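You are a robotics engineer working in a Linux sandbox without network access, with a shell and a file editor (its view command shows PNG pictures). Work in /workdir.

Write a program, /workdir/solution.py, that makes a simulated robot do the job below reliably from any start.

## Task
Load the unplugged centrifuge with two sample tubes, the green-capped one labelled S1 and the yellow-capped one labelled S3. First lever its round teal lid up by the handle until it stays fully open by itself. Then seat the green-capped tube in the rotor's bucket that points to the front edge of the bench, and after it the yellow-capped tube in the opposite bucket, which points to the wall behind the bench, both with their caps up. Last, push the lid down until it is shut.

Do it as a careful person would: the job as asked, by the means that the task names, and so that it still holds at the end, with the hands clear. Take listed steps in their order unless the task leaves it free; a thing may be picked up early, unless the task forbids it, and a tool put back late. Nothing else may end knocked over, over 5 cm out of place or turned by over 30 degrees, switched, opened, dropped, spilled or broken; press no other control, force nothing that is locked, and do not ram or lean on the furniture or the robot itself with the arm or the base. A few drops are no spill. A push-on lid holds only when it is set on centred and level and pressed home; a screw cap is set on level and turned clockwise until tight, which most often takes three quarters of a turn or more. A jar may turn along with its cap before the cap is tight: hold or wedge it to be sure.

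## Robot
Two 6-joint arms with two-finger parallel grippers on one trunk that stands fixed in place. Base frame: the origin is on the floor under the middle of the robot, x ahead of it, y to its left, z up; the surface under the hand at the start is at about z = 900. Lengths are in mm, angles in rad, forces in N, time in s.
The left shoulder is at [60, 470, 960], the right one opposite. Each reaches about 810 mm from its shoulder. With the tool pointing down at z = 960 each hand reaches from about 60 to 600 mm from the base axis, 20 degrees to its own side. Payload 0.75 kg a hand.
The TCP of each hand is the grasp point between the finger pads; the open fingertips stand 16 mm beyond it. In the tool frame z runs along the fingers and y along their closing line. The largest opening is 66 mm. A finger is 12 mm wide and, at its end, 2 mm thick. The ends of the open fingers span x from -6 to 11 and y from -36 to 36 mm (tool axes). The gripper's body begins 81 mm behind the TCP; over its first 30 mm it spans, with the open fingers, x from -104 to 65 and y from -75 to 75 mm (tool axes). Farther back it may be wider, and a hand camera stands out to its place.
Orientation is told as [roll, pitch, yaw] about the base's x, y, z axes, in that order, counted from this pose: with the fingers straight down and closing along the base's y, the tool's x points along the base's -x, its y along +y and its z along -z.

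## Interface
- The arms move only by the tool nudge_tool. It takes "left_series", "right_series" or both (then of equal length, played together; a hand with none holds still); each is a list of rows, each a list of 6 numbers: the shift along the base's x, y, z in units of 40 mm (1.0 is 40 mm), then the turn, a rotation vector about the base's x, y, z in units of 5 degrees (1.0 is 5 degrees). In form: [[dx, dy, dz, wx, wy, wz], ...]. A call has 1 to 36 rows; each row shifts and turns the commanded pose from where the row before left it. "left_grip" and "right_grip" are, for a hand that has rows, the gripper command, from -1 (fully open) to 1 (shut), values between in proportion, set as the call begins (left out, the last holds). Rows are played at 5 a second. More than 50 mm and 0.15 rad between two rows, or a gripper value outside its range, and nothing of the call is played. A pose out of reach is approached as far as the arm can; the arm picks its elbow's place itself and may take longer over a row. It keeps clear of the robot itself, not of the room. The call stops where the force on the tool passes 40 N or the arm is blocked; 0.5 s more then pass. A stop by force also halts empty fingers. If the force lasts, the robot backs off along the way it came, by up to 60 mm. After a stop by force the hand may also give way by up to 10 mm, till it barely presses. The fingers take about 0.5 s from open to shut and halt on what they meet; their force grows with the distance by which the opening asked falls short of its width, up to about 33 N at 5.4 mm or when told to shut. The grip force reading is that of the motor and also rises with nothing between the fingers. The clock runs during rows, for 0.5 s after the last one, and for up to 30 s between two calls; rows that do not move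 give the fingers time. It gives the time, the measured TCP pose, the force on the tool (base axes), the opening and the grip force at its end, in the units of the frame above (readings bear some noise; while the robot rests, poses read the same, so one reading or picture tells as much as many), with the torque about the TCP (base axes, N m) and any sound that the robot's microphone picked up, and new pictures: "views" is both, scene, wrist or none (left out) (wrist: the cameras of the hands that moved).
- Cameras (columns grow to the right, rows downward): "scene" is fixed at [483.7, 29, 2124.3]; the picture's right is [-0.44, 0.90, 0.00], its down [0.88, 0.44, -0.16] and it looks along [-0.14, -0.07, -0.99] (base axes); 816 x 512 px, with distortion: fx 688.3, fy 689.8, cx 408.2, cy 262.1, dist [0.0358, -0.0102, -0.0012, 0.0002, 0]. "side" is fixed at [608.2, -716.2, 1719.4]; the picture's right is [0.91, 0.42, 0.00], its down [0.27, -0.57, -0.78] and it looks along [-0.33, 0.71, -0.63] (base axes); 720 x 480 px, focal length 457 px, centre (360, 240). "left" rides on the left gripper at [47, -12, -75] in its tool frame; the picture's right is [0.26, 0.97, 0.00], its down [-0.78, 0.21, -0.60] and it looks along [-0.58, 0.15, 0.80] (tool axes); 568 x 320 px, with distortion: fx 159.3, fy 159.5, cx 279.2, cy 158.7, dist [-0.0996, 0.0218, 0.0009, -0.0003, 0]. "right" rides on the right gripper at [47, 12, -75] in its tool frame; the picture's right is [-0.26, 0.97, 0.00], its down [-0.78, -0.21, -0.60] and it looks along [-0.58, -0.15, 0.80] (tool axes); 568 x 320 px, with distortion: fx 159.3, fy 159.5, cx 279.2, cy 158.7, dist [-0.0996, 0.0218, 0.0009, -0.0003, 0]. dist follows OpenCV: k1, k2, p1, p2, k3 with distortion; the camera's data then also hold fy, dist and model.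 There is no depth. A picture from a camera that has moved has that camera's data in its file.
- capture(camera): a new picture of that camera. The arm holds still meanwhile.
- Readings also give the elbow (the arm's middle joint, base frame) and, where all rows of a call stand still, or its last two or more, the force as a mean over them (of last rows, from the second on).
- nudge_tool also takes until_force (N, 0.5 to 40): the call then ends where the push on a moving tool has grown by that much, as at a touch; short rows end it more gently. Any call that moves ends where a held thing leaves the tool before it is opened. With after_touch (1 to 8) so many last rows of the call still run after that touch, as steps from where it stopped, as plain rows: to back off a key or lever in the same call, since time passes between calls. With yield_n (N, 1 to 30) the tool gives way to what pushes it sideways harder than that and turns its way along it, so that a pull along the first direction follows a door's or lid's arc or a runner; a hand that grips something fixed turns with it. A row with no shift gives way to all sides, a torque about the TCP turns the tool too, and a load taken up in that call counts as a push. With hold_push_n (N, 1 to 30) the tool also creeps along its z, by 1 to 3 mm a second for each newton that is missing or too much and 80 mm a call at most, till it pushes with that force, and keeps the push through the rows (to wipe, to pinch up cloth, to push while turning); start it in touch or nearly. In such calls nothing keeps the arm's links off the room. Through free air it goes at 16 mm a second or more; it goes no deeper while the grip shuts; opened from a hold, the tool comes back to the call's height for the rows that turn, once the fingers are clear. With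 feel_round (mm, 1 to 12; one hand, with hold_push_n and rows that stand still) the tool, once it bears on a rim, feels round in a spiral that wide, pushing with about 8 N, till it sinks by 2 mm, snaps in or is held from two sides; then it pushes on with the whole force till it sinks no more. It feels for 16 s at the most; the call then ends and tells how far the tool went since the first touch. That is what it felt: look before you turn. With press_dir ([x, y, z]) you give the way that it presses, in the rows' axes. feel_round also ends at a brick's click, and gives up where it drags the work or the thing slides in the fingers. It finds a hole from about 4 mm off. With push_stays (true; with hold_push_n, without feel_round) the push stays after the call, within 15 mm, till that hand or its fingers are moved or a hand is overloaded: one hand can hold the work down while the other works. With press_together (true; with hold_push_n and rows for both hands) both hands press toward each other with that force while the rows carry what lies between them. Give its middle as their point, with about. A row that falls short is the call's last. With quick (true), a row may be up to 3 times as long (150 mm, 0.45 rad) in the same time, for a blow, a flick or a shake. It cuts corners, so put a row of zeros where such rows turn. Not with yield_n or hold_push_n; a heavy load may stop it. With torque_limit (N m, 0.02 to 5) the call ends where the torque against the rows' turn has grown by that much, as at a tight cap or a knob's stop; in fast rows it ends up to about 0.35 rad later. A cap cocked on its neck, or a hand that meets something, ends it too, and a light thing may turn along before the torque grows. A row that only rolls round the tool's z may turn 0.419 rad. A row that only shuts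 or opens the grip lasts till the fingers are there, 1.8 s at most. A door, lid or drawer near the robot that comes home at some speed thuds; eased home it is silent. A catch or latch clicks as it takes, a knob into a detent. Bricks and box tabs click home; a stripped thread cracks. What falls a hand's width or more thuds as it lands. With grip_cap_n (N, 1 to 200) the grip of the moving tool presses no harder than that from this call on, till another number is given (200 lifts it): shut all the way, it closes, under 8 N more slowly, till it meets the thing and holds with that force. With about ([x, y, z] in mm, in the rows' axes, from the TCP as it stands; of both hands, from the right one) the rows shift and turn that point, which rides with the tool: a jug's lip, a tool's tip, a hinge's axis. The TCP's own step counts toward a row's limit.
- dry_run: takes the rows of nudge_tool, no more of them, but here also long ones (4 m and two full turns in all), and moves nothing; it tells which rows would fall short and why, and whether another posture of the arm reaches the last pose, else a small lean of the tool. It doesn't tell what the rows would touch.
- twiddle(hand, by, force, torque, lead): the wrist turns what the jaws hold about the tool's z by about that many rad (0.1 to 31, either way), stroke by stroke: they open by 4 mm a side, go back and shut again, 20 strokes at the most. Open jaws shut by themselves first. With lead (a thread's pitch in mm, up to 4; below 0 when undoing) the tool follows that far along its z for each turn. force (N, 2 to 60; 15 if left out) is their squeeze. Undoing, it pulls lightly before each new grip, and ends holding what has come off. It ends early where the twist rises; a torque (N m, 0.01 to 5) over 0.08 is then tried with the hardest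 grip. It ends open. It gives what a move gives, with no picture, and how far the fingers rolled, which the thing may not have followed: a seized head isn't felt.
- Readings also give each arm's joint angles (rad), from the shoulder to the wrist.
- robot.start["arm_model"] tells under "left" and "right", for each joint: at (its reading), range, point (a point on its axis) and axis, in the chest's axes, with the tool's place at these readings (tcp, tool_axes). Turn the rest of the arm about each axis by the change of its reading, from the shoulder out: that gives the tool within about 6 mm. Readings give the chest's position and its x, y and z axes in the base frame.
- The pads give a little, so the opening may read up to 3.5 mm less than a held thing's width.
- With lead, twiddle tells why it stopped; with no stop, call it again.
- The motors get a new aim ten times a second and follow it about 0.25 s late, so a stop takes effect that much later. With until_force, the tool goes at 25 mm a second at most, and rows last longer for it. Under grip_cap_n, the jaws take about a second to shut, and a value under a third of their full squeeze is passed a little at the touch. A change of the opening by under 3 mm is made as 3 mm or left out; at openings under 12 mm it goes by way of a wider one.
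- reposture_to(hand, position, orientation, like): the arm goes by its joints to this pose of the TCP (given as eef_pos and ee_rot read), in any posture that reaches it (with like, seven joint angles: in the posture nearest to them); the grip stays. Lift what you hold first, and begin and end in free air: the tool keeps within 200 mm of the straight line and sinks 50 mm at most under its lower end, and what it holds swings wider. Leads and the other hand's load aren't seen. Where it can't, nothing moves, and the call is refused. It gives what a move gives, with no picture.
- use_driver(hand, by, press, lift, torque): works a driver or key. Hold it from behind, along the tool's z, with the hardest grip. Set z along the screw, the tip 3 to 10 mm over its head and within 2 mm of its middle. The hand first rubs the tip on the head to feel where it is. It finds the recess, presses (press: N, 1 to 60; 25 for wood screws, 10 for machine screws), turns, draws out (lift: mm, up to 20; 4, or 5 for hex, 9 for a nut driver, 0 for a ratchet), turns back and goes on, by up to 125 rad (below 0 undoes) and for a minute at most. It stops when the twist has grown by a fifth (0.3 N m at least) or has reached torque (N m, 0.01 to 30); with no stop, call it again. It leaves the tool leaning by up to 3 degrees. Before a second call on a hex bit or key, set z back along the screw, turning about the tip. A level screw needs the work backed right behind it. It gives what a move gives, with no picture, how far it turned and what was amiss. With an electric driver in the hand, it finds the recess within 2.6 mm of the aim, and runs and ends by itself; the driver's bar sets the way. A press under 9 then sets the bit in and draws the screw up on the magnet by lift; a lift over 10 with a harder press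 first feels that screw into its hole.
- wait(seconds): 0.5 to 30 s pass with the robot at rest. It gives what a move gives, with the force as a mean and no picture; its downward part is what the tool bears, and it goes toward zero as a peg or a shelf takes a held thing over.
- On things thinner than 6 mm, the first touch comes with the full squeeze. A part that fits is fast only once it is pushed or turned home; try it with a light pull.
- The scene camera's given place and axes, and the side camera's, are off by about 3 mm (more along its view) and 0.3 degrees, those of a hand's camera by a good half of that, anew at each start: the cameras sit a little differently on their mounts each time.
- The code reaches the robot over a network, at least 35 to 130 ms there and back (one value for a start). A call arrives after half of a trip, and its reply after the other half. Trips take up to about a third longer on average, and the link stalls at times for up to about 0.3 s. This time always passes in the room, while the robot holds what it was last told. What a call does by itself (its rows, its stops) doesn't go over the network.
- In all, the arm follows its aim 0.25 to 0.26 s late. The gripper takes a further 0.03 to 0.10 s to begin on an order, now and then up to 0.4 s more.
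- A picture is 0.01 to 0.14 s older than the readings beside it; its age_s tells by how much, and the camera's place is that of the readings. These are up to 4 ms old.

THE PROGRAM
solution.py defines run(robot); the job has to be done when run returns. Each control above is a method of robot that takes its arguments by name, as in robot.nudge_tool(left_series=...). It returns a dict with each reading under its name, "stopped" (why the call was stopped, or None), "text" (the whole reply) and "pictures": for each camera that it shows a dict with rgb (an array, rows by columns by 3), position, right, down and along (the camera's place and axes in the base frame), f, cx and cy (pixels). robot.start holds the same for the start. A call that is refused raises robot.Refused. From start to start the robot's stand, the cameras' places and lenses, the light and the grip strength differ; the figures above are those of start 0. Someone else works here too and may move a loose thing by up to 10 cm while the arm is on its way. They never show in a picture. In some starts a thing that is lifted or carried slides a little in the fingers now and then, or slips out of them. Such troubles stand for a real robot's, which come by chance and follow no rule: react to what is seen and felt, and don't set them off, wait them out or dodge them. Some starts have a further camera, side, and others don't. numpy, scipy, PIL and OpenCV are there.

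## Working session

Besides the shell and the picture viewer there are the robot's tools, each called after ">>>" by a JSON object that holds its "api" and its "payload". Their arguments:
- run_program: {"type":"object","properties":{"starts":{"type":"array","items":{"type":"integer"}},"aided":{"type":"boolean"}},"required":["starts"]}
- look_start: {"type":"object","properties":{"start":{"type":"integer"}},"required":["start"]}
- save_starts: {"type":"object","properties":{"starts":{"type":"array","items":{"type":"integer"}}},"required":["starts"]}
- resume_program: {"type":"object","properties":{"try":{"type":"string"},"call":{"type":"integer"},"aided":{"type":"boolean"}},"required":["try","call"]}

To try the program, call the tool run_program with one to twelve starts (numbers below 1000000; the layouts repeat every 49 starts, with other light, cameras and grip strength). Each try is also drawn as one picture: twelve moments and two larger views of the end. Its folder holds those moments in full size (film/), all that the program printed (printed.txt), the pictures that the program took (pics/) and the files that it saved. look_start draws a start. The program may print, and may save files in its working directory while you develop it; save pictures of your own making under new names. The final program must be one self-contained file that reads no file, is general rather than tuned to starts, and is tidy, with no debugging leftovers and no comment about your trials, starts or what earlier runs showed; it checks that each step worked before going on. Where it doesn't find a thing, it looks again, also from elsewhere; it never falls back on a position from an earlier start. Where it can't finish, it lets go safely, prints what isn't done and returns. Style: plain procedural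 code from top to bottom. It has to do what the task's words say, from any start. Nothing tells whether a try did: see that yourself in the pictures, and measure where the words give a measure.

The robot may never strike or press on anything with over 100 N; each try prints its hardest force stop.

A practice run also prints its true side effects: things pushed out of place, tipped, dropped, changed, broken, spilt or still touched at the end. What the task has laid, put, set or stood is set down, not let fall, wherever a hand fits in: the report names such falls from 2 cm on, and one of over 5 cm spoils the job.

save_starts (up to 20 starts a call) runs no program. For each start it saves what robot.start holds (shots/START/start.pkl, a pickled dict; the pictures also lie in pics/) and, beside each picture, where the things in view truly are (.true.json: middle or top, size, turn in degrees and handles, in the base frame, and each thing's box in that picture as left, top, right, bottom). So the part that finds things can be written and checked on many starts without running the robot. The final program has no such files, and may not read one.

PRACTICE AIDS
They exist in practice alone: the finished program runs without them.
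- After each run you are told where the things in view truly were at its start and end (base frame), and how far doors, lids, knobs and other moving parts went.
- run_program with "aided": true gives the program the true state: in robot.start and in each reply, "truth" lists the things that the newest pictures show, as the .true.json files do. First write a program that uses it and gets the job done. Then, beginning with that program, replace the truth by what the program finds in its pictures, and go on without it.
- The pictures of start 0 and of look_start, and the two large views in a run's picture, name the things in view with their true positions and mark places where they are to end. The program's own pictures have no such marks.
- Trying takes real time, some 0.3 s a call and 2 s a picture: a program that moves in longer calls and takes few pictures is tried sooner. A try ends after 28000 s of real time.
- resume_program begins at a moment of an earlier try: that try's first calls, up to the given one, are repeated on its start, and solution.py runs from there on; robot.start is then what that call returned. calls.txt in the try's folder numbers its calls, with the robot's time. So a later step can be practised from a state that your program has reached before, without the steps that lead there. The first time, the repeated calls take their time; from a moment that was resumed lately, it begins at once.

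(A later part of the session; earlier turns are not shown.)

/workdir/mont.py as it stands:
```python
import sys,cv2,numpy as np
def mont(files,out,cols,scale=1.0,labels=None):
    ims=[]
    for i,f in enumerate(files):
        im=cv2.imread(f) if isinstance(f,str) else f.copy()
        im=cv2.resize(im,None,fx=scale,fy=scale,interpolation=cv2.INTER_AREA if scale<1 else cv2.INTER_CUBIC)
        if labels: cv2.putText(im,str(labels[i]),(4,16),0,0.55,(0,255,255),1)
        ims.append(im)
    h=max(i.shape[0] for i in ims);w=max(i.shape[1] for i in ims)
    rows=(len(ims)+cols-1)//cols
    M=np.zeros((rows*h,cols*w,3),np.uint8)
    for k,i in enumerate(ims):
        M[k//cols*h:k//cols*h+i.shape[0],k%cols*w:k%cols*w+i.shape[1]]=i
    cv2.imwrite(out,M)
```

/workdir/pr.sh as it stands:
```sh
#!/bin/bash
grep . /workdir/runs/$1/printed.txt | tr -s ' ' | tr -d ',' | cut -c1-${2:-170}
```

```bash
cd /workdir && ./pr.sh 018_start0 190
```

```text
 fit[1] share 0.49 sup 78 [ 0. -0.9 0.3]
 fit[1] share 0.51 sup 80 [-0.1 0. 0.1]
 fit[4] share 0.46 sup 54 [-0. 0.2 0.1 1.1 0.1 -0.5]
 believe l [-0.4 0.9 1.2] [ 3.9 -3.3 -2.9] offsets [ 0.2 -0.1 -0.1 -0.7 0.5 -4.8] [0.2 0.2 0.8]
 fit[6] share 0.52 sup 52 [-0. 0.4 0. 0.3 0.5 -0.2]
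 believe l [-0.1 0.9 -0. ] [ 0.3 0.3 -0.1] offsets [ 0.2 -0.1 -0.1 -0.5 0.7 -5.1] [0.3 0.4 1.1]
[10] aim 34.4 lid 31.8 l t 25.9 [ 421.8 17.4 1212.3] F [ 21. -24. 6.] gap 7.4 q [0.88 0.08 1.53 0.33 0.13 1.22]
[11] aim 68.8 lid 67.2 l t 32.9 [ 420.8 138.3 1280.8] F [ 15. -16. 6.] gap 7.1 q [0.61 -0.2 1.74 1.5 0.32 0.19]
 fit[13] share 0.79 sup 360 [-0. -0. 0. 0.5 -0. ]
[13] aim 96.9 lid 98.5 l t 38.7 [ 420.7 251.4 1271. ] F [16. -9. 2.] gap 6.7 q [0.23 -0.36 1.96 1.75 0.7 0.01]
 fit[15] share 0.79 sup 364 [ 0. 0. -0. 0.5 -0. ]
[15] aim 98.4 lid 99.7 l t 42.3 [ 420.9 255.8 1269.4] F [19. -6. 3.] gap 6.7 q [0.22 -0.36 1.97 1.76 0.72 -0.0]
 fit[19] share 0.78 sup 359 [-0. -0. -0.2 0. 0. ]
CHECKPOINT green 22
 fit[23] share 0.75 sup 95 [ 1.1 -0.4 0.2]
 fit[26] share 0.80 sup 107 [-0.4 -0.2 -0. 0.9 0.4 0.3]
 believe r [-4.8 1. -1.3] [ 2.5 2.5 -0.5] offsets [-0.7 -0.1 0.1 3. 0.4 -0.1] [-0.2 -1.4 -0.2]
 fit[27] share 0.85 sup 92 [-0. -0. 0. 0.1 0.1 0.1]
 believe r [-0. -0.1 0.1] [0.1 0.1 0. ] offsets [-0.7 -0.1 0.1 3.1 0.4 -0.2] [-0.2 -1.5 -0.2]
 fit[27] share 0.53 sup 41 [ 0.1 0.1 -0.3]
 fit[29] share 0.77 sup 69 [ 0.1 -0.5 0.2 0.7 0. -0. ]
 believe r [ 0.2 -1.4 0.5] [ 0.4 0. -0.2] offsets [-0.9 -0.2 0.1 3.3 0.4 -0.2] [-0.4 -2.1 -0.1]
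 fit[29] share 0.58 sup 45 [-0. -0. -0.2]
 fit[33] share 0.70 sup 43 [ 0. -0.1 -0. 0.1 0.1 -0. ]
 believe r [ 0.1 -0.2 -0. ] [ 0. 0.1 -0.1] offsets [-1. -0.2 0.1 3.3 0.4 -0.2] [-0.4 -2.1 -0.1]
 fit[33] share 0.57 sup 50 [-0.1 -0.1 0.3]
[35] gripped r t 83.0 [ 434.9 -199.4 950.3] err [ 0.2 0.3 -0.2] [ 0.7 -1.1 -0.1] F [2. 1. 6.] gap 14.7 q [0.71 0.28 1.58 -0.22 1.09 0.75]
 fit[37] share 0.61 sup 42 [-0.7 -0. -0.3 0.1 -0.1]
 fit[41] share 0.58 sup 51 [ 0.2 0.3 0.4 -0.2 -0.4]
 believe r [-0.8 -1.4 5.7] [-1. 0.5 -1.2] offsets [-0.9 -0.6 -0.3 2.1 0.1 1.8] [-1.8 -2.3 2. ]
[41] miss 61.0 r t 93.5 [ 426.4 -176.6 1080.4] err [ 16.2 -32.1 -8.2] [-1.7 0.2 -1.1] F [14. 5. 1.] gap 14.7 q [0.4 -0.02 1.92 1.18 0.8 0.73]
 fit[43] share 0.59 sup 52 [ 0.5 0.2 -0.4 -0.1 0.2]
 believe r [ 1.2 -2. -0.3] [0.5 0.4 0.3] offsets [-1.3 -0.6 -0.2 2.5 0.5 1.6] [-1.3 -2.9 1.8]
[43] miss 26.5 r t 95.6 [ 411.3 -146.5 1089.5] err [ 11.9 -22. -8.9] [-0.3 0.6 -0.1] F [ 3. -2. -5.] gap 14.7 q [0.5 -0.03 1.91 1.17 0.73 0.8]
 fit[48] share 0.56 sup 49 [-0.2 -0.1 -0. 0.1 0. ]
 believe r [ 0.1 0.4 -0.2] [ 0. -0.2 0.1] offsets [-1.2 -0.6 -0.2 2.6 0.4 1.3] [-1.2 -2.8 1.7]
[48] miss 1.1 r t 101.1 [ 399.4 -125.1 1097.8] err [-0. -0.1 -1. ] [ 0. -0.2 -0.6] F [12. 4. 2.] gap 14.7 q [0.58 -0.04 1.9 1.15 0.66 0.86]
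[49] gripped l t 104.2 [ 366.4 -93.1 1131.3] F [-6. 13. 1.] gap 18.4 q [1.07 0.34 1.3 -0.01 0.29 -0.67]
 fit[52] share 0.66 sup 41 [-0.1 0.4 -0.2 -0.2 0. ]
 fit[56] share 0.59 sup 131 [-0.7 -0.3 -0.6 0.5 -0.9 0.1 -0.2]
 believe l [-3.6 -3. -4. ] [ 0.7 -0.5 -0.8] offsets [ 0.7 0. 0.2 -0.7 0.6 -5.5] [-0.3 0.3 0.2]
 fit[56] share 0.59 sup 36 [-0.3 0. 0. -0.1 0.2]
[56] foot [ 8.2 -8.6 73.7] seen [ 1.1 -0.2 -0.9] 0.59 l t 117.8 [ 372.9 46.3 1155.4] F [ -3. 7. -10.] gap 18.4 q [1.14 0.19 1.24 -0.65 1.12 0.99]
 fit[59] share 0.58 sup 134 [ 0.3 -0.1 0.1 -0.4 0.2 -0.1 0.2]
 believe l [1. 0. 0.5] [-0.3 0.1 0.1] offsets [ 0.5 0. 0.2 -0.5 0.4 -5.5] [-0.1 0.4 0.2]
 fit[59] share 0.58 sup 35 [-0.5 0.1 0.1 -0. 0.2]
[59] foot [ 1.6 -0.2 16.6] seen [ 1.3 0.2 -1.2] 0.58 l t 122.9 [ 380. 50.7 1100.4] F [ 0. -3. 6.] gap 18.4 q [1.07 0.25 1.25 -0.47 1.16 0.93]
 fit[61] share 0.60 sup 126 [ 0. -0. 0. -0.1 0.1 -0. 0.1]
 believe l [ 0.1 -0. 0.1] [-0.1 0.1 0. ] offsets [ 0.5 0. 0.2 -0.4 0.4 -5.5] [-0. 0.4 0.3]
 fit[61] share 0.64 sup 40 [-0.5 0.1 0.1 -0.2 0.2]
[61] foot [1.1 0.5 2.1] seen [ 1.3 -0.4 -1.2] 0.64 l t 125.6 [ 380.3 51. 1086. ] F [-3. 3. 1.] gap 18.4 q [1.07 0.25 1.29 -0.47 1.13 0.95]
 fit[63] share 0.59 sup 117 [-0. 0.1 -0.1 0. -0. 0.1 -0.2]
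 believe l [-0.1 0.1 -0.2] [0. 0. 0.1] offsets [ 0.5 0. 0.2 -0.4 0.5 -5.4] [-0.1 0.4 0.2]
 fit[63] share 0.64 sup 40 [-0.3 -0.1 -0. 0. 0.2]
[63] foot [-0.5 0.9 2.1] seen [ 1.2 -0.1 -0.9] 0.64 l t 128.4 [ 379.2 51.2 1085.9] F [-9. 14. -8.] gap 18.4 q [1.07 0.25 1.29 -0.46 1.13 0.93]
 fit[65] share 0.60 sup 126 [-0. -0. 0.1 -0. -0. -0. 0. ]
 believe l [-0.1 -0.1 0.3] [-0. -0. -0.] offsets [ 0.5 0. 0.2 -0.4 0.5 -5.4] [-0.1 0.4 0.3]
 fit[65] share 0.62 sup 38 [-0.5 0. 0.1 -0.1 0.2]
[65] foot [0.4 0.8 3. ] seen [ 1.2 -0.3 -1.1] 0.62 l t 131.1 [ 379.8 51. 1086.9] F [-6. 12. -6.] gap 18.4 q [1.07 0.25 1.28 -0.47 1.13 0.93]
 fit[67] share 0.58 sup 114 [ 0.1 0.1 0. -0. 0. 0. 0. ]
 believe l [0.2 0.2 0.1] [-0. 0. 0.] offsets [ 0.5 0. 0.2 -0.4 0.5 -5.4] [-0.1 0.4 0.3]
 fit[67] share 0.61 sup 37 [ 0.1 0. -0.2 0.1 -0.1]
[67] foot [ 0.4 -1.2 -4.1] seen [-0.4 0.4 0.8] 0.61 l t 134.0 [ 379.9 49.7 1079.7] F [ 1. -4. 7.] gap 18.4 q [1.07 0.25 1.31 -0.47 1.11 0.95]
 fit[69] share 0.61 sup 98 [ 0. -0. -0.1 0. 0.2 0.1 -0.2]
 believe l [ 0.1 -0.1 -0.2] [0. 0.1 0.1] offsets [ 0.5 0. 0.2 -0.3 0.5 -5.4] [0.1 0.3 0.3]
 fit[69] share 0.46 sup 28 [ 0.5 0.2 -0.3 -0.1 -0.3]
[69] foot [ 0.1 1. -18.1] seen [-1.3 0.2 1.7] 0.46 l t 136.8 [ 379.8 51.4 1065.8] F [ 3. -6. 8.] gap 18.4 q [1.07 0.25 1.35 -0.48 1.07 0.97]
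 fit[71] share 0.60 sup 75 [ 0.1 0.1 -0. -0.1 -0. 0.1 -0.1]
 believe l [ 0.2 0.2 -0. ] [-0.1 -0. 0.1] offsets [ 0.4 0. 0.2 -0.4 0.5 -5.3] [0. 0.3 0.3]
 fit[71] share 0.37 sup 23 [ 0.2 0.2 -0.2 0. -0.2]
[71] foot [ 0.1 -0.9 -29.5] seen [-0.6 0.5 0.9] 0.37 l t 139.6 [ 379.5 50.1 1054.3] F [ 3. -6. 7.] gap 18.4 q [1.07 0.25 1.39 -0.5 1.03 0.99]
 fit[79] share 0.76 sup 347 [ 0. -0. 0.2 0. -0. ]
CHECKPOINT yellow 80
 fit[81] share 0.83 sup 106 [ 1. -0.4 0.2]
 fit[84] share 0.82 sup 111 [-0.1 0.3 -1. 0.4 -0.1 1. ]
 believe r [-1. 3.4 -6.1] [1.2 0.7 2.4] offsets [-1.4 -0.3 0.2 4.1 -0.1 -1. ] [-0.9 -3.3 0.1]
 fit[85] share 0.86 sup 95 [-0. -0.1 -0.1 0.1 -0. 0.1]
 believe r [-0. -0.2 -0.1] [ 0.1 -0. 0. ] offsets [-1.4 -0.3 0.2 4.2 -0.2 -1.1] [-1. -3.4 -0. ]
 fit[85] share 0.53 sup 41 [ 0. -0.1 0. ]
 fit[87] share 0.75 sup 65 [ 0. 0.2 0. -0.1 -0.2 0. ]
 believe r [0.1 0.4 0. ] [-0. -0.2 0. ] offsets [-1.3 -0.3 0.2 4.1 -0.2 -1. ] [-1. -3.4 -0.1]
 fit[87] share 0.65 sup 57 [-0.2 -0.1 0.1]
 fit[91] share 0.61 sup 46 [ 0.1 0. -0.1 -0.1 -0.2 -0.1]
 believe r [ 0.2 0.1 -0.1] [-0. -0.2 -0.1] offsets [-1.3 -0.3 0.3 4. -0.3 -0.9] [-1.1 -3.3 -0.2]
 fit[91] share 0.58 sup 51 [ 0.1 -0. 0. ]
[95] gripped r t 176.4 [ 434.8 -322.3 949.8] err [ 0.1 -0.4 -0.7] [ 0.6 -1.7 -0.2] F [-5. -2. 0.] gap 14.7 q [0.45 0.08 1.87 -0.19 0.98 0.5]
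 fit[97] share 0.55 sup 38 [-0.5 0. -0.4 -0.2 -0.2]
 fit[101] share 0.54 sup 48 [-0.1 -0.5 0.5 0. -0.6]
 believe r [-7.5 0.7 1.2] [-1.6 -0.3 -1.3] offsets [-0.7 -0.9 0.4 2.4 -1. 0.6] [-5.3 -3.4 1.1]
[101] miss 57.9 r t 186.6 [ 422.5 -174.4 1076.9] err [ 10. -29.9 -12.3] [-1.9 -0.5 -1.4] F [2. 1. 7.] gap 14.7 q [0.41 -0.01 1.9 1.16 0.81 0.73]
 fit[103] share 0.56 sup 49 [ 0.5 0.2 -0.4 -0.1 0.2]
 believe r [ 1.2 -1.7 -0.8] [0.6 0.6 0.3] offsets [-1. -0.8 0.5 2.9 -0.5 0.4] [-4.6 -4. 0.7]
[103] miss 26.5 r t 188.8 [ 413. -146.4 1089.8] err [ 11.2 -22.2 -9.1] [0.1 0.6 0. ] F [-10. -8. -3.] gap 14.7 q [0.49 -0.0 1.86 1.15 0.78 0.8]
 fit[107] share 0.57 sup 50 [ 0.4 0.1 -0.2 0.1 0.3]
 believe r [ 0.7 -0.1 -0.1] [ 0.7 -0.2 0.7] offsets [-1.2 -0.7 0.6 3.8 -0.2 -0.6] [-3.9 -4.2 0.2]
[107] miss 0.9 r t 193.0 [ 402.8 -125.1 1099.3] err [ 0.3 -0.5 0.1] [ 0.3 -0.2 0.5] F [9. 8. 0.] gap 14.7 q [0.56 -0.01 1.84 1.1 0.71 0.89]
[108] gripped l t 196.3 [ 369. -93.1 1131.5] F [-9. 14. -1.] gap 17.9 q [1.06 0.34 1.28 0.02 0.31 -0.69]
 fit[111] share 0.60 sup 35 [ 0.3 0. 0.1 -0.1 -0.1]
 fit[115] share 0.94 sup 42 [-0.2 0. 0.2 0.4 -0.5 0. 0. ]
 believe l [-1.1 -0.6 1.2] [ 0.6 -0.8 -0.5] offsets [ 0.7 -0. 0.2 -0.9 0.4 -5.8] [-0.4 0.4 0.1]
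 fit[115] share 0.60 sup 35 [ 0. 0.1 -0.1 0. -0.1]
[115] foot [12.1 -5.3 83.9] seen [-0.2 0.2 0.4] 0.60 l t 209.9 [ 484.7 50. 1164. ] F [-14. 21. -15.] gap 17.9 q [0.91 0.41 0.89 -0.49 1.1 0.74]
 fit[119] share 0.73 sup 63 [ 0.1 0.3 0.1 -0.6 -0.1 0. -0.3]
 believe l [0.1 0.8 0.2] [-0.4 -0. 0.2] offsets [ 0.6 -0. 0.2 -0.8 0.3 -5.6] [-0.6 0.9 -0. ]
 fit[119] share 0.60 sup 35 [-0.5 0.1 0.1 -0.1 0.2]
[119] foot [ 0.1 0.5 14. ] seen [ 1.3 -0.1 -1.2] 0.60 l t 215.7 [ 487.3 51.6 1096.8] F [-16. 18. -12.] gap 17.9 q [0.87 0.5 0.87 -0.34 1.19 0.69]
 fit[121] share 0.71 sup 53 [ 0.1 0.1 0.1 -0.2 0. -0.1 0.1]
 believe l [0.2 0.3 0.2] [-0.2 0. 0. ] offsets [ 0.5 -0.1 0.2 -0.7 0.3 -5.5] [-0.6 1. -0.1]
 fit[121] share 0.67 sup 40 [-0.3 0.1 -0. -0.1 0.3]
[121] foot [ 0.3 -0. 4.1] seen [ 1.4 -0.1 -1. ] 0.67 l t 218.2 [ 487.8 50.7 1086.9] F [ 6. -8. 8.] gap 17.9 q [0.87 0.5 0.9 -0.34 1.17 0.69]
 fit[123] share 0.70 sup 42 [-0.9 0.5 0. -0.1 -0.8 -0.2 0.1]
 believe l [-2.5 0.6 -0.3] [-0.1 -0.4 -0.2] offsets [ 0.7 -0.2 0.3 -0.8 0.4 -5.5] [-1.8 2.1 -0.5]
 fit[123] share 0.51 sup 32 [ 0.4 0.6 -0.3 -0.3 -0.4]
[123] foot [-0.9 1.4 -5.7] seen [-1.5 0. 1.8] 0.51 l t 220.7 [ 486.3 52. 1077.1] F [ 6. -7. 8.] gap 17.9 q [0.87 0.5 0.93 -0.35 1.15 0.7]
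 fit[125] share 0.61 sup 40 [ 0.7 -0.1 -0.2 -0.2 0.5 0.3 -0.6]
 believe l [ 1.9 0.3 -0.2] [-0.1 0.3 0.4] offsets [ 0.5 -0.1 0.2 -0.7 0.4 -5.3] [-1.1 1.6 -0.3]
 fit[125] share 0.55 sup 33 [ 0.3 0.2 -0.2 0.1 -0.1]
[125] foot [ 0.7 0.7 -17.3] seen [-0.4 0.6 0.8] 0.55 l t 223.1 [ 488.2 50.4 1065.5] F [ 4. -6. 8.] gap 17.9 q [0.87 0.5 0.97 -0.35 1.11 0.72]
 fit[127] share 0.58 sup 46 [ 0.4 -0.1 -0.2 -0.1 0.7 0.1 -0.2]
 believe l [ 1.3 0.3 -0.2] [0. 0.4 0.2] offsets [ 0.4 -0. 0.2 -0.4 0.4 -5.3] [-0.5 1.1 -0.1]
 fit[127] share 0.49 sup 29 [-0.5 0.1 0.1 0.1 0.2]
[127] foot [ 0.9 -0.1 -28. ] seen [ 1.3 0.4 -1.2] 0.49 l t 225.6 [ 489.3 49.4 1054.9] F [-1. 0. 2.] gap 17.9 q [0.87 0.5 1.0 -0.35 1.08 0.73]
 fit[135] share 0.70 sup 320 [-0. -0. -0. 0. -0.]
CHECKPOINT shut 136
 fit[141] share 0.25 sup 25 [-0.4 1.8 1. 0.3 -0.7 1.3]
[144] aim 65.7 lid 67.0 l t 264.4 [ 419.6 139.4 1243.6] F [-10. 9. -5.] gap 0.0 q [0.51 -0.14 1.63 1.13 0.67 -1.08]
[145] aim 25.6 lid 26.8 l t 270.9 [ 418.7 37.2 1163.9] F [-10. 13. -7.] gap 0.0 q [0.82 0.1 1.43 0.27 0.55 -0.2]
[146] aim 9.7 lid 11.0 l t 274.3 [ 418.7 16.3 1118.2] F [-9. 13. -5.] gap 0.0 q [0.88 0.2 1.4 0.07 0.59 0.02]
[147] aim 6.9 lid 7.9 l t 275.9 [ 418.2 13.7 1108.5] F [-10. 15. -7.] gap 0.0 q [0.89 0.21 1.4 0.04 0.59 0.05]
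 [148] t=277.4 ['heard: click']
[148] aim 4.0 lid 5.4 l t 277.4 [ 419.2 12.2 1100.6] F [-7. 10. -3.] gap 0.0 q [0.9 0.23 1.4 0.02 0.6 0.08]
[149] aim 1.1 lid 2.3 l t 279.0 [ 419.5 10.4 1091.3] F [-9. 13. -6.] gap 0.0 q [0.9 0.24 1.39 0.01 0.6 0.1]
[150] aim -1.7 lid 2.1 l t 280.6 [ 418.3 8.4 1090.8] F [ 3. -2. 11.] gap 0.0 q [0.91 0.24 1.4 -0.02 0.59 0.14]
Done: both tubes are seated and the lid is shut.
real 684 calls 152
```

View /workdir/runs/018_start0/film.png

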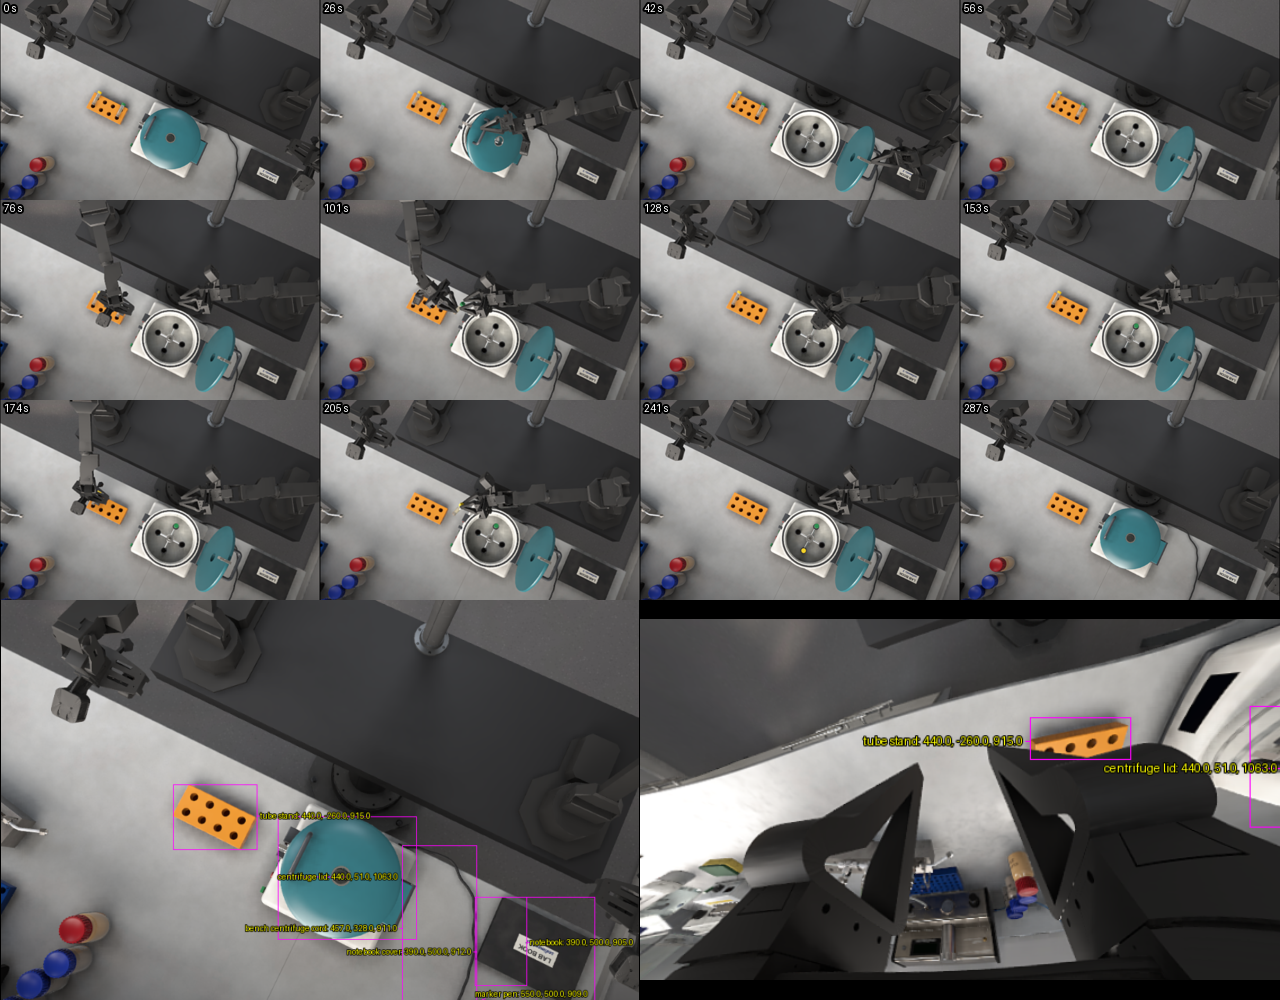

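```bash
cd /workdir && cat > fm.py <<'E'
import sys,glob
from mont import mont
run=sys.argv[1];fs=[]
for a in sys.argv[2:]:
    n,_,k=a.partition(':')
    g=sorted(glob.glob(f'runs/{run}/fit_{int(n):03d}_*'))
    fs+= [g[int(k)]] if k else g
mont(fs,'m.png',3 if len(fs)>4 else 2,0.5 if len(fs)>4 else 0.7)
E
python fm.py 018_start0 115:0 119:0 121:0 123:0 125:0 127:0 121:1 123:1 141; ./pr.sh 018_start1 190 | grep -v "fit\[\|believe" | tail -48
```

```text
[13] aim 34.4 lid 29.6 l t 33.5 [ 572.3 61.8 1204.5] F [ 27. -20. 5.] gap 9.6 q [0.6 0.37 1.16 0.48 0.27 1.03]
[14] aim 68.8 lid 66.9 l t 40.5 [ 571.3 184.7 1286.1] F [ 17. -12. 8.] gap 9.6 q [0.34 0.14 1.32 1.31 0.4 0.37]
[16] aim 97.2 lid 96.7 l t 46.4 [ 572.2 307.2 1284.3] F [18. -3. 8.] gap 9.6 q [0.04 0.03 1.52 1.7 0.67 0.06]
[18] aim 100.1 lid 99.0 l t 50.3 [ 572.5 316.1 1281.5] F [13. -3. 12.] gap 9.6 q [0.02 0.03 1.54 1.73 0.69 0.05]
[20] aim 101.1 lid 99.9 l t 53.9 [ 572.7 319.7 1280.5] F [ 8. -2. 12.] gap 9.6 q [0.01 0.03 1.54 1.73 0.7 0.04]
CHECKPOINT green 27
[44] gripped r t 100.4 [ 581.4 -153.3 949.7] err [ 1.3 -2.4 -1.5] [ 0.3 -1.2 0.2] F [3. 2. 7.] gap 14.8 q [0.63 0.67 1.03 -0.32 1.04 0.77]
[50] miss 68.6 r t 110.7 [ 585.9 -122.2 1066. ] err [ 24.6 -31.6 -20.7] [-5.1 -0.3 -3.9] F [26. 10. 5.] gap 14.4 q [0.4 0.58 0.97 0.74 0.99 1.2]
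[54] miss 22.9 r t 115.6 [ 561.4 -90.1 1090.3] err [ 15. -16.5 -5.9] [-0.8 0. 0.4] F [28. 14. 7.] gap 14.4 q [0.44 0.56 0.96 0.84 1.02 1.17]
[57] miss 0.7 r t 118.6 [ 546.5 -73.8 1095.2] err [-0.1 -0. -0.7] [-0. 0.2 -0.2] F [12. 5. -2.] gap 14.4 q [0.49 0.53 1.0 0.83 0.97 1.21]
[58] gripped l t 121.8 [ 510.8 -53.3 1128. ] F [-14. 13. -0.] gap 17.8 q [0.81 0.56 0.96 0.09 0.47 -0.79]
[65] foot [16.6 -5.7 81.6] seen [ 0.7 0.2 -0.3] 0.60 l t 134.9 [ 530.1 98.8 1161.2] F [-16. 15. -12.] gap 17.8 q [0.74 0.41 0.9 -0.33 1.09 0.51]
[68] foot [ 1.4 1.5 13.3] seen [ 0.7 -0.1 -0.6] 0.71 l t 139.9 [ 530.6 101.3 1095.6] F [ 2. -3. 5.] gap 17.8 q [0.7 0.52 0.84 -0.18 1.24 0.43]
[70] foot [-0.3 2.4 1.5] seen [ 0.7 -0.2 -0.6] 0.67 l t 142.8 [ 530. 101.4 1083.8] F [ 5. -4. 7.] gap 17.8 q [0.7 0.51 0.88 -0.18 1.22 0.43]
[72] foot [-0. 2. 7.2] seen [ 0.7 -0.1 -0.4] 0.70 l t 145.6 [ 529.9 101.3 1089.5] F [-17. 15. -11.] gap 17.8 q [0.7 0.52 0.86 -0.18 1.23 0.43]
[74] foot [-0.1 0. 3.3] seen [ 0.9 -0.2 -1.1] 0.67 l t 148.5 [ 530. 99.8 1085.7] F [ 4. -4. 7.] gap 17.8 q [0.7 0.51 0.87 -0.18 1.22 0.43]
[76] foot [ 2.7 -0.2 -6.1] seen [0. 0. 0.] 0.64 l t 151.4 [ 530.4 98.6 1077.2] F [ 3. -3. 8.] gap 17.8 q [0.7 0.52 0.9 -0.18 1.2 0.44]
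[78] foot [ 3. -0.3 -18.8] seen [0. 0. 0.] 0.52 l t 154.2 [ 529.6 99.3 1065.2] F [-4. 3. 2.] gap 17.8 q [0.7 0.52 0.93 -0.18 1.18 0.46]
[80] foot [ 1.1 0.4 -32.4] seen [ 0.1 -1.4 -1. ] 0.46 l t 157.0 [ 528.6 99.3 1051.7] F [11. -9. 10.] gap 17.8 q [0.7 0.52 0.97 -0.18 1.15 0.46]
CHECKPOINT yellow 89
[104] gripped r t 195.2 [ 583. -267.7 948.9] err [-1.2 -0.9 -1.6] [ 0. -0. -0.2] F [-18. -8. 1.] gap 14.8 q [0.4 0.63 1.01 -0.08 1.3 0.45]
[110] miss 66.1 r t 205.7 [ 565.1 -130.4 1059.7] err [ 24.4 -27.6 -19. ] [-1.1 -0.3 0.4] F [-7. -3. 2.] gap 14.8 q [0.27 0.77 0.88 1.33 1.4 0.85]
[113] miss 24.7 r t 209.3 [ 541.1 -100.9 1076.6] err [ 14.6 -16. -11.5] [0.2 0.4 0.5] F [ 4. 2. -8.] gap 14.8 q [0.34 0.69 0.97 1.36 1.35 0.86]
[118] miss 4.1 r t 215.0 [ 526.2 -85.3 1092. ] err [-0.3 -0.2 4.3] [-0.5 -0.4 -1.4] F [22. 10. 1.] gap 14.8 q [0.37 0.63 1.03 1.36 1.29 0.86]
[120] miss 0.8 r t 216.6 [ 526. -86.2 1087. ] err [-0.7 -0.9 -0.7] [-0.2 0.1 -1.3] F [23. 8. 1.] gap 14.8 q [0.37 0.63 1.05 1.37 1.29 0.85]
[121] gripped l t 219.8 [ 488.6 -73.6 1125.4] F [-8. 10. -0.] gap 17.8 q [0.85 0.58 0.91 0.12 0.53 -0.8]
[128] foot [13.6 -2.1 78.4] seen [0.1 0.2 1. ] 0.51 l t 234.2 [ 638.3 104.4 1156.8] F [-22. 18. -11.] gap 17.8 q [0.61 0.65 0.63 -0.32 0.85 0.44]
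[132] foot [-3.7 -0.1 15.1] seen [ 0.9 -0.1 -0.8] 0.52 l t 240.1 [ 632.3 100.2 1095.8] F [-18. 12. -8.] gap 17.8 q [0.6 0.75 0.56 -0.23 1.01 0.36]
[134] foot [-0. 1.2 3.2] seen [ 0.9 -0.2 0.2] 0.54 l t 242.6 [ 636. 101.6 1084. ] F [-1. 1. 4.] gap 17.8 q [0.6 0.74 0.62 -0.24 0.96 0.38]
[136] foot [-1.8 -0.1 1.4] seen [ 0.8 -0.1 -1.2] 0.56 l t 245.2 [ 634.5 100.5 1082.1] F [-6. 3. 0.] gap 17.8 q [0.6 0.75 0.61 -0.23 0.96 0.38]
[138] foot [-0.1 -0. 10.7] seen [ 0.8 -0.2 -0.9] 0.50 l t 247.5 [ 636. 101.4 1091.4] F [-24. 16. -10.] gap 17.8 q [0.6 0.75 0.57 -0.23 0.99 0.38]
[140] foot [0.8 1.1 1. ] seen [ 0.8 -0.2 -1. ] 0.56 l t 250.0 [ 637.2 102. 1081.8] F [-20. 13. -6.] gap 17.8 q [0.59 0.75 0.6 -0.24 0.97 0.38]
[142] foot [0.9 0.5 4.9] seen [ 0.9 -0.2 0.3] 0.58 l t 252.3 [ 637.2 101.6 1085.7] F [-19. 13. -9.] gap 17.8 q [0.59 0.75 0.58 -0.23 0.98 0.38]
[144] foot [0.3 0.1 6.6] seen [ 0.8 -0.1 -0.8] 0.56 l t 254.7 [ 636.8 101. 1087.4] F [-11. 7. -3.] gap 17.8 q [0.59 0.75 0.57 -0.23 0.99 0.38]
[146] foot [-1.4 -0.9 -4.2] seen [ 0.6 -0.3 0.4] 0.50 l t 257.2 [ 635.3 99.7 1076.6] F [ 7. -4. 7.] gap 17.8 q [0.59 0.75 0.62 -0.23 0.96 0.38]
[148] foot [ -0.6 0.8 -16.1] seen [ 1.3 -0.9 -1.2] 0.41 l t 259.7 [ 637. 100.4 1064.8] F [-0. 0. 4.] gap 17.8 q [0.59 0.75 0.66 -0.24 0.93 0.4]
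[150] foot [ 0.8 0.2 -27.4] seen [ 0.8 -0.6 -0.8] 0.38 l t 262.2 [ 638.8 99.9 1053.6] F [-2. 1. 5.] gap 17.8 q [0.59 0.75 0.69 -0.24 0.91 0.4]
CHECKPOINT shut 159
[166] aim 65.6 lid 67.2 l t 299.9 [ 572.6 190.4 1235.1] F [-15. 8. -8.] gap 0.0 q [0.24 0.26 1.15 1.11 0.85 -1.04]
[167] aim 25.4 lid 25.8 l t 306.6 [ 569.7 85.2 1159.5] F [-15. 10. -7.] gap 0.0 q [0.54 0.44 0.95 0.35 0.78 -0.29]
[168] aim 9.7 lid 10.1 l t 309.8 [ 569.2 63.9 1114.8] F [-17. 12. -7.] gap 0.0 q [0.61 0.52 0.9 0.17 0.83 -0.09]
[169] aim 6.9 lid 7.8 l t 311.6 [ 568.5 61.3 1107.9] F [ 4. -1. 7.] gap 0.0 q [0.61 0.53 0.9 0.15 0.83 -0.07]
 [170] t=313.2 ['heard: click']
[170] aim 4.0 lid 3.7 l t 313.2 [ 568.2 58.2 1095.6] F [-20. 14. -9.] gap 0.0 q [0.63 0.56 0.89 0.12 0.85 -0.03]
[171] aim 1.1 lid 2.9 l t 314.8 [ 567.7 56.9 1093.1] F [-17. 12. -6.] gap 0.0 q [0.63 0.56 0.89 0.1 0.85 -0.01]
[172] aim -1.7 lid 2.7 l t 316.4 [ 568. 54.7 1092.6] F [ 7. -7. 11.] gap 0.0 q [0.64 0.56 0.89 0.09 0.83 0.01]
Done: both tubes are seated and the lid is shut.
real 745 calls 174
```

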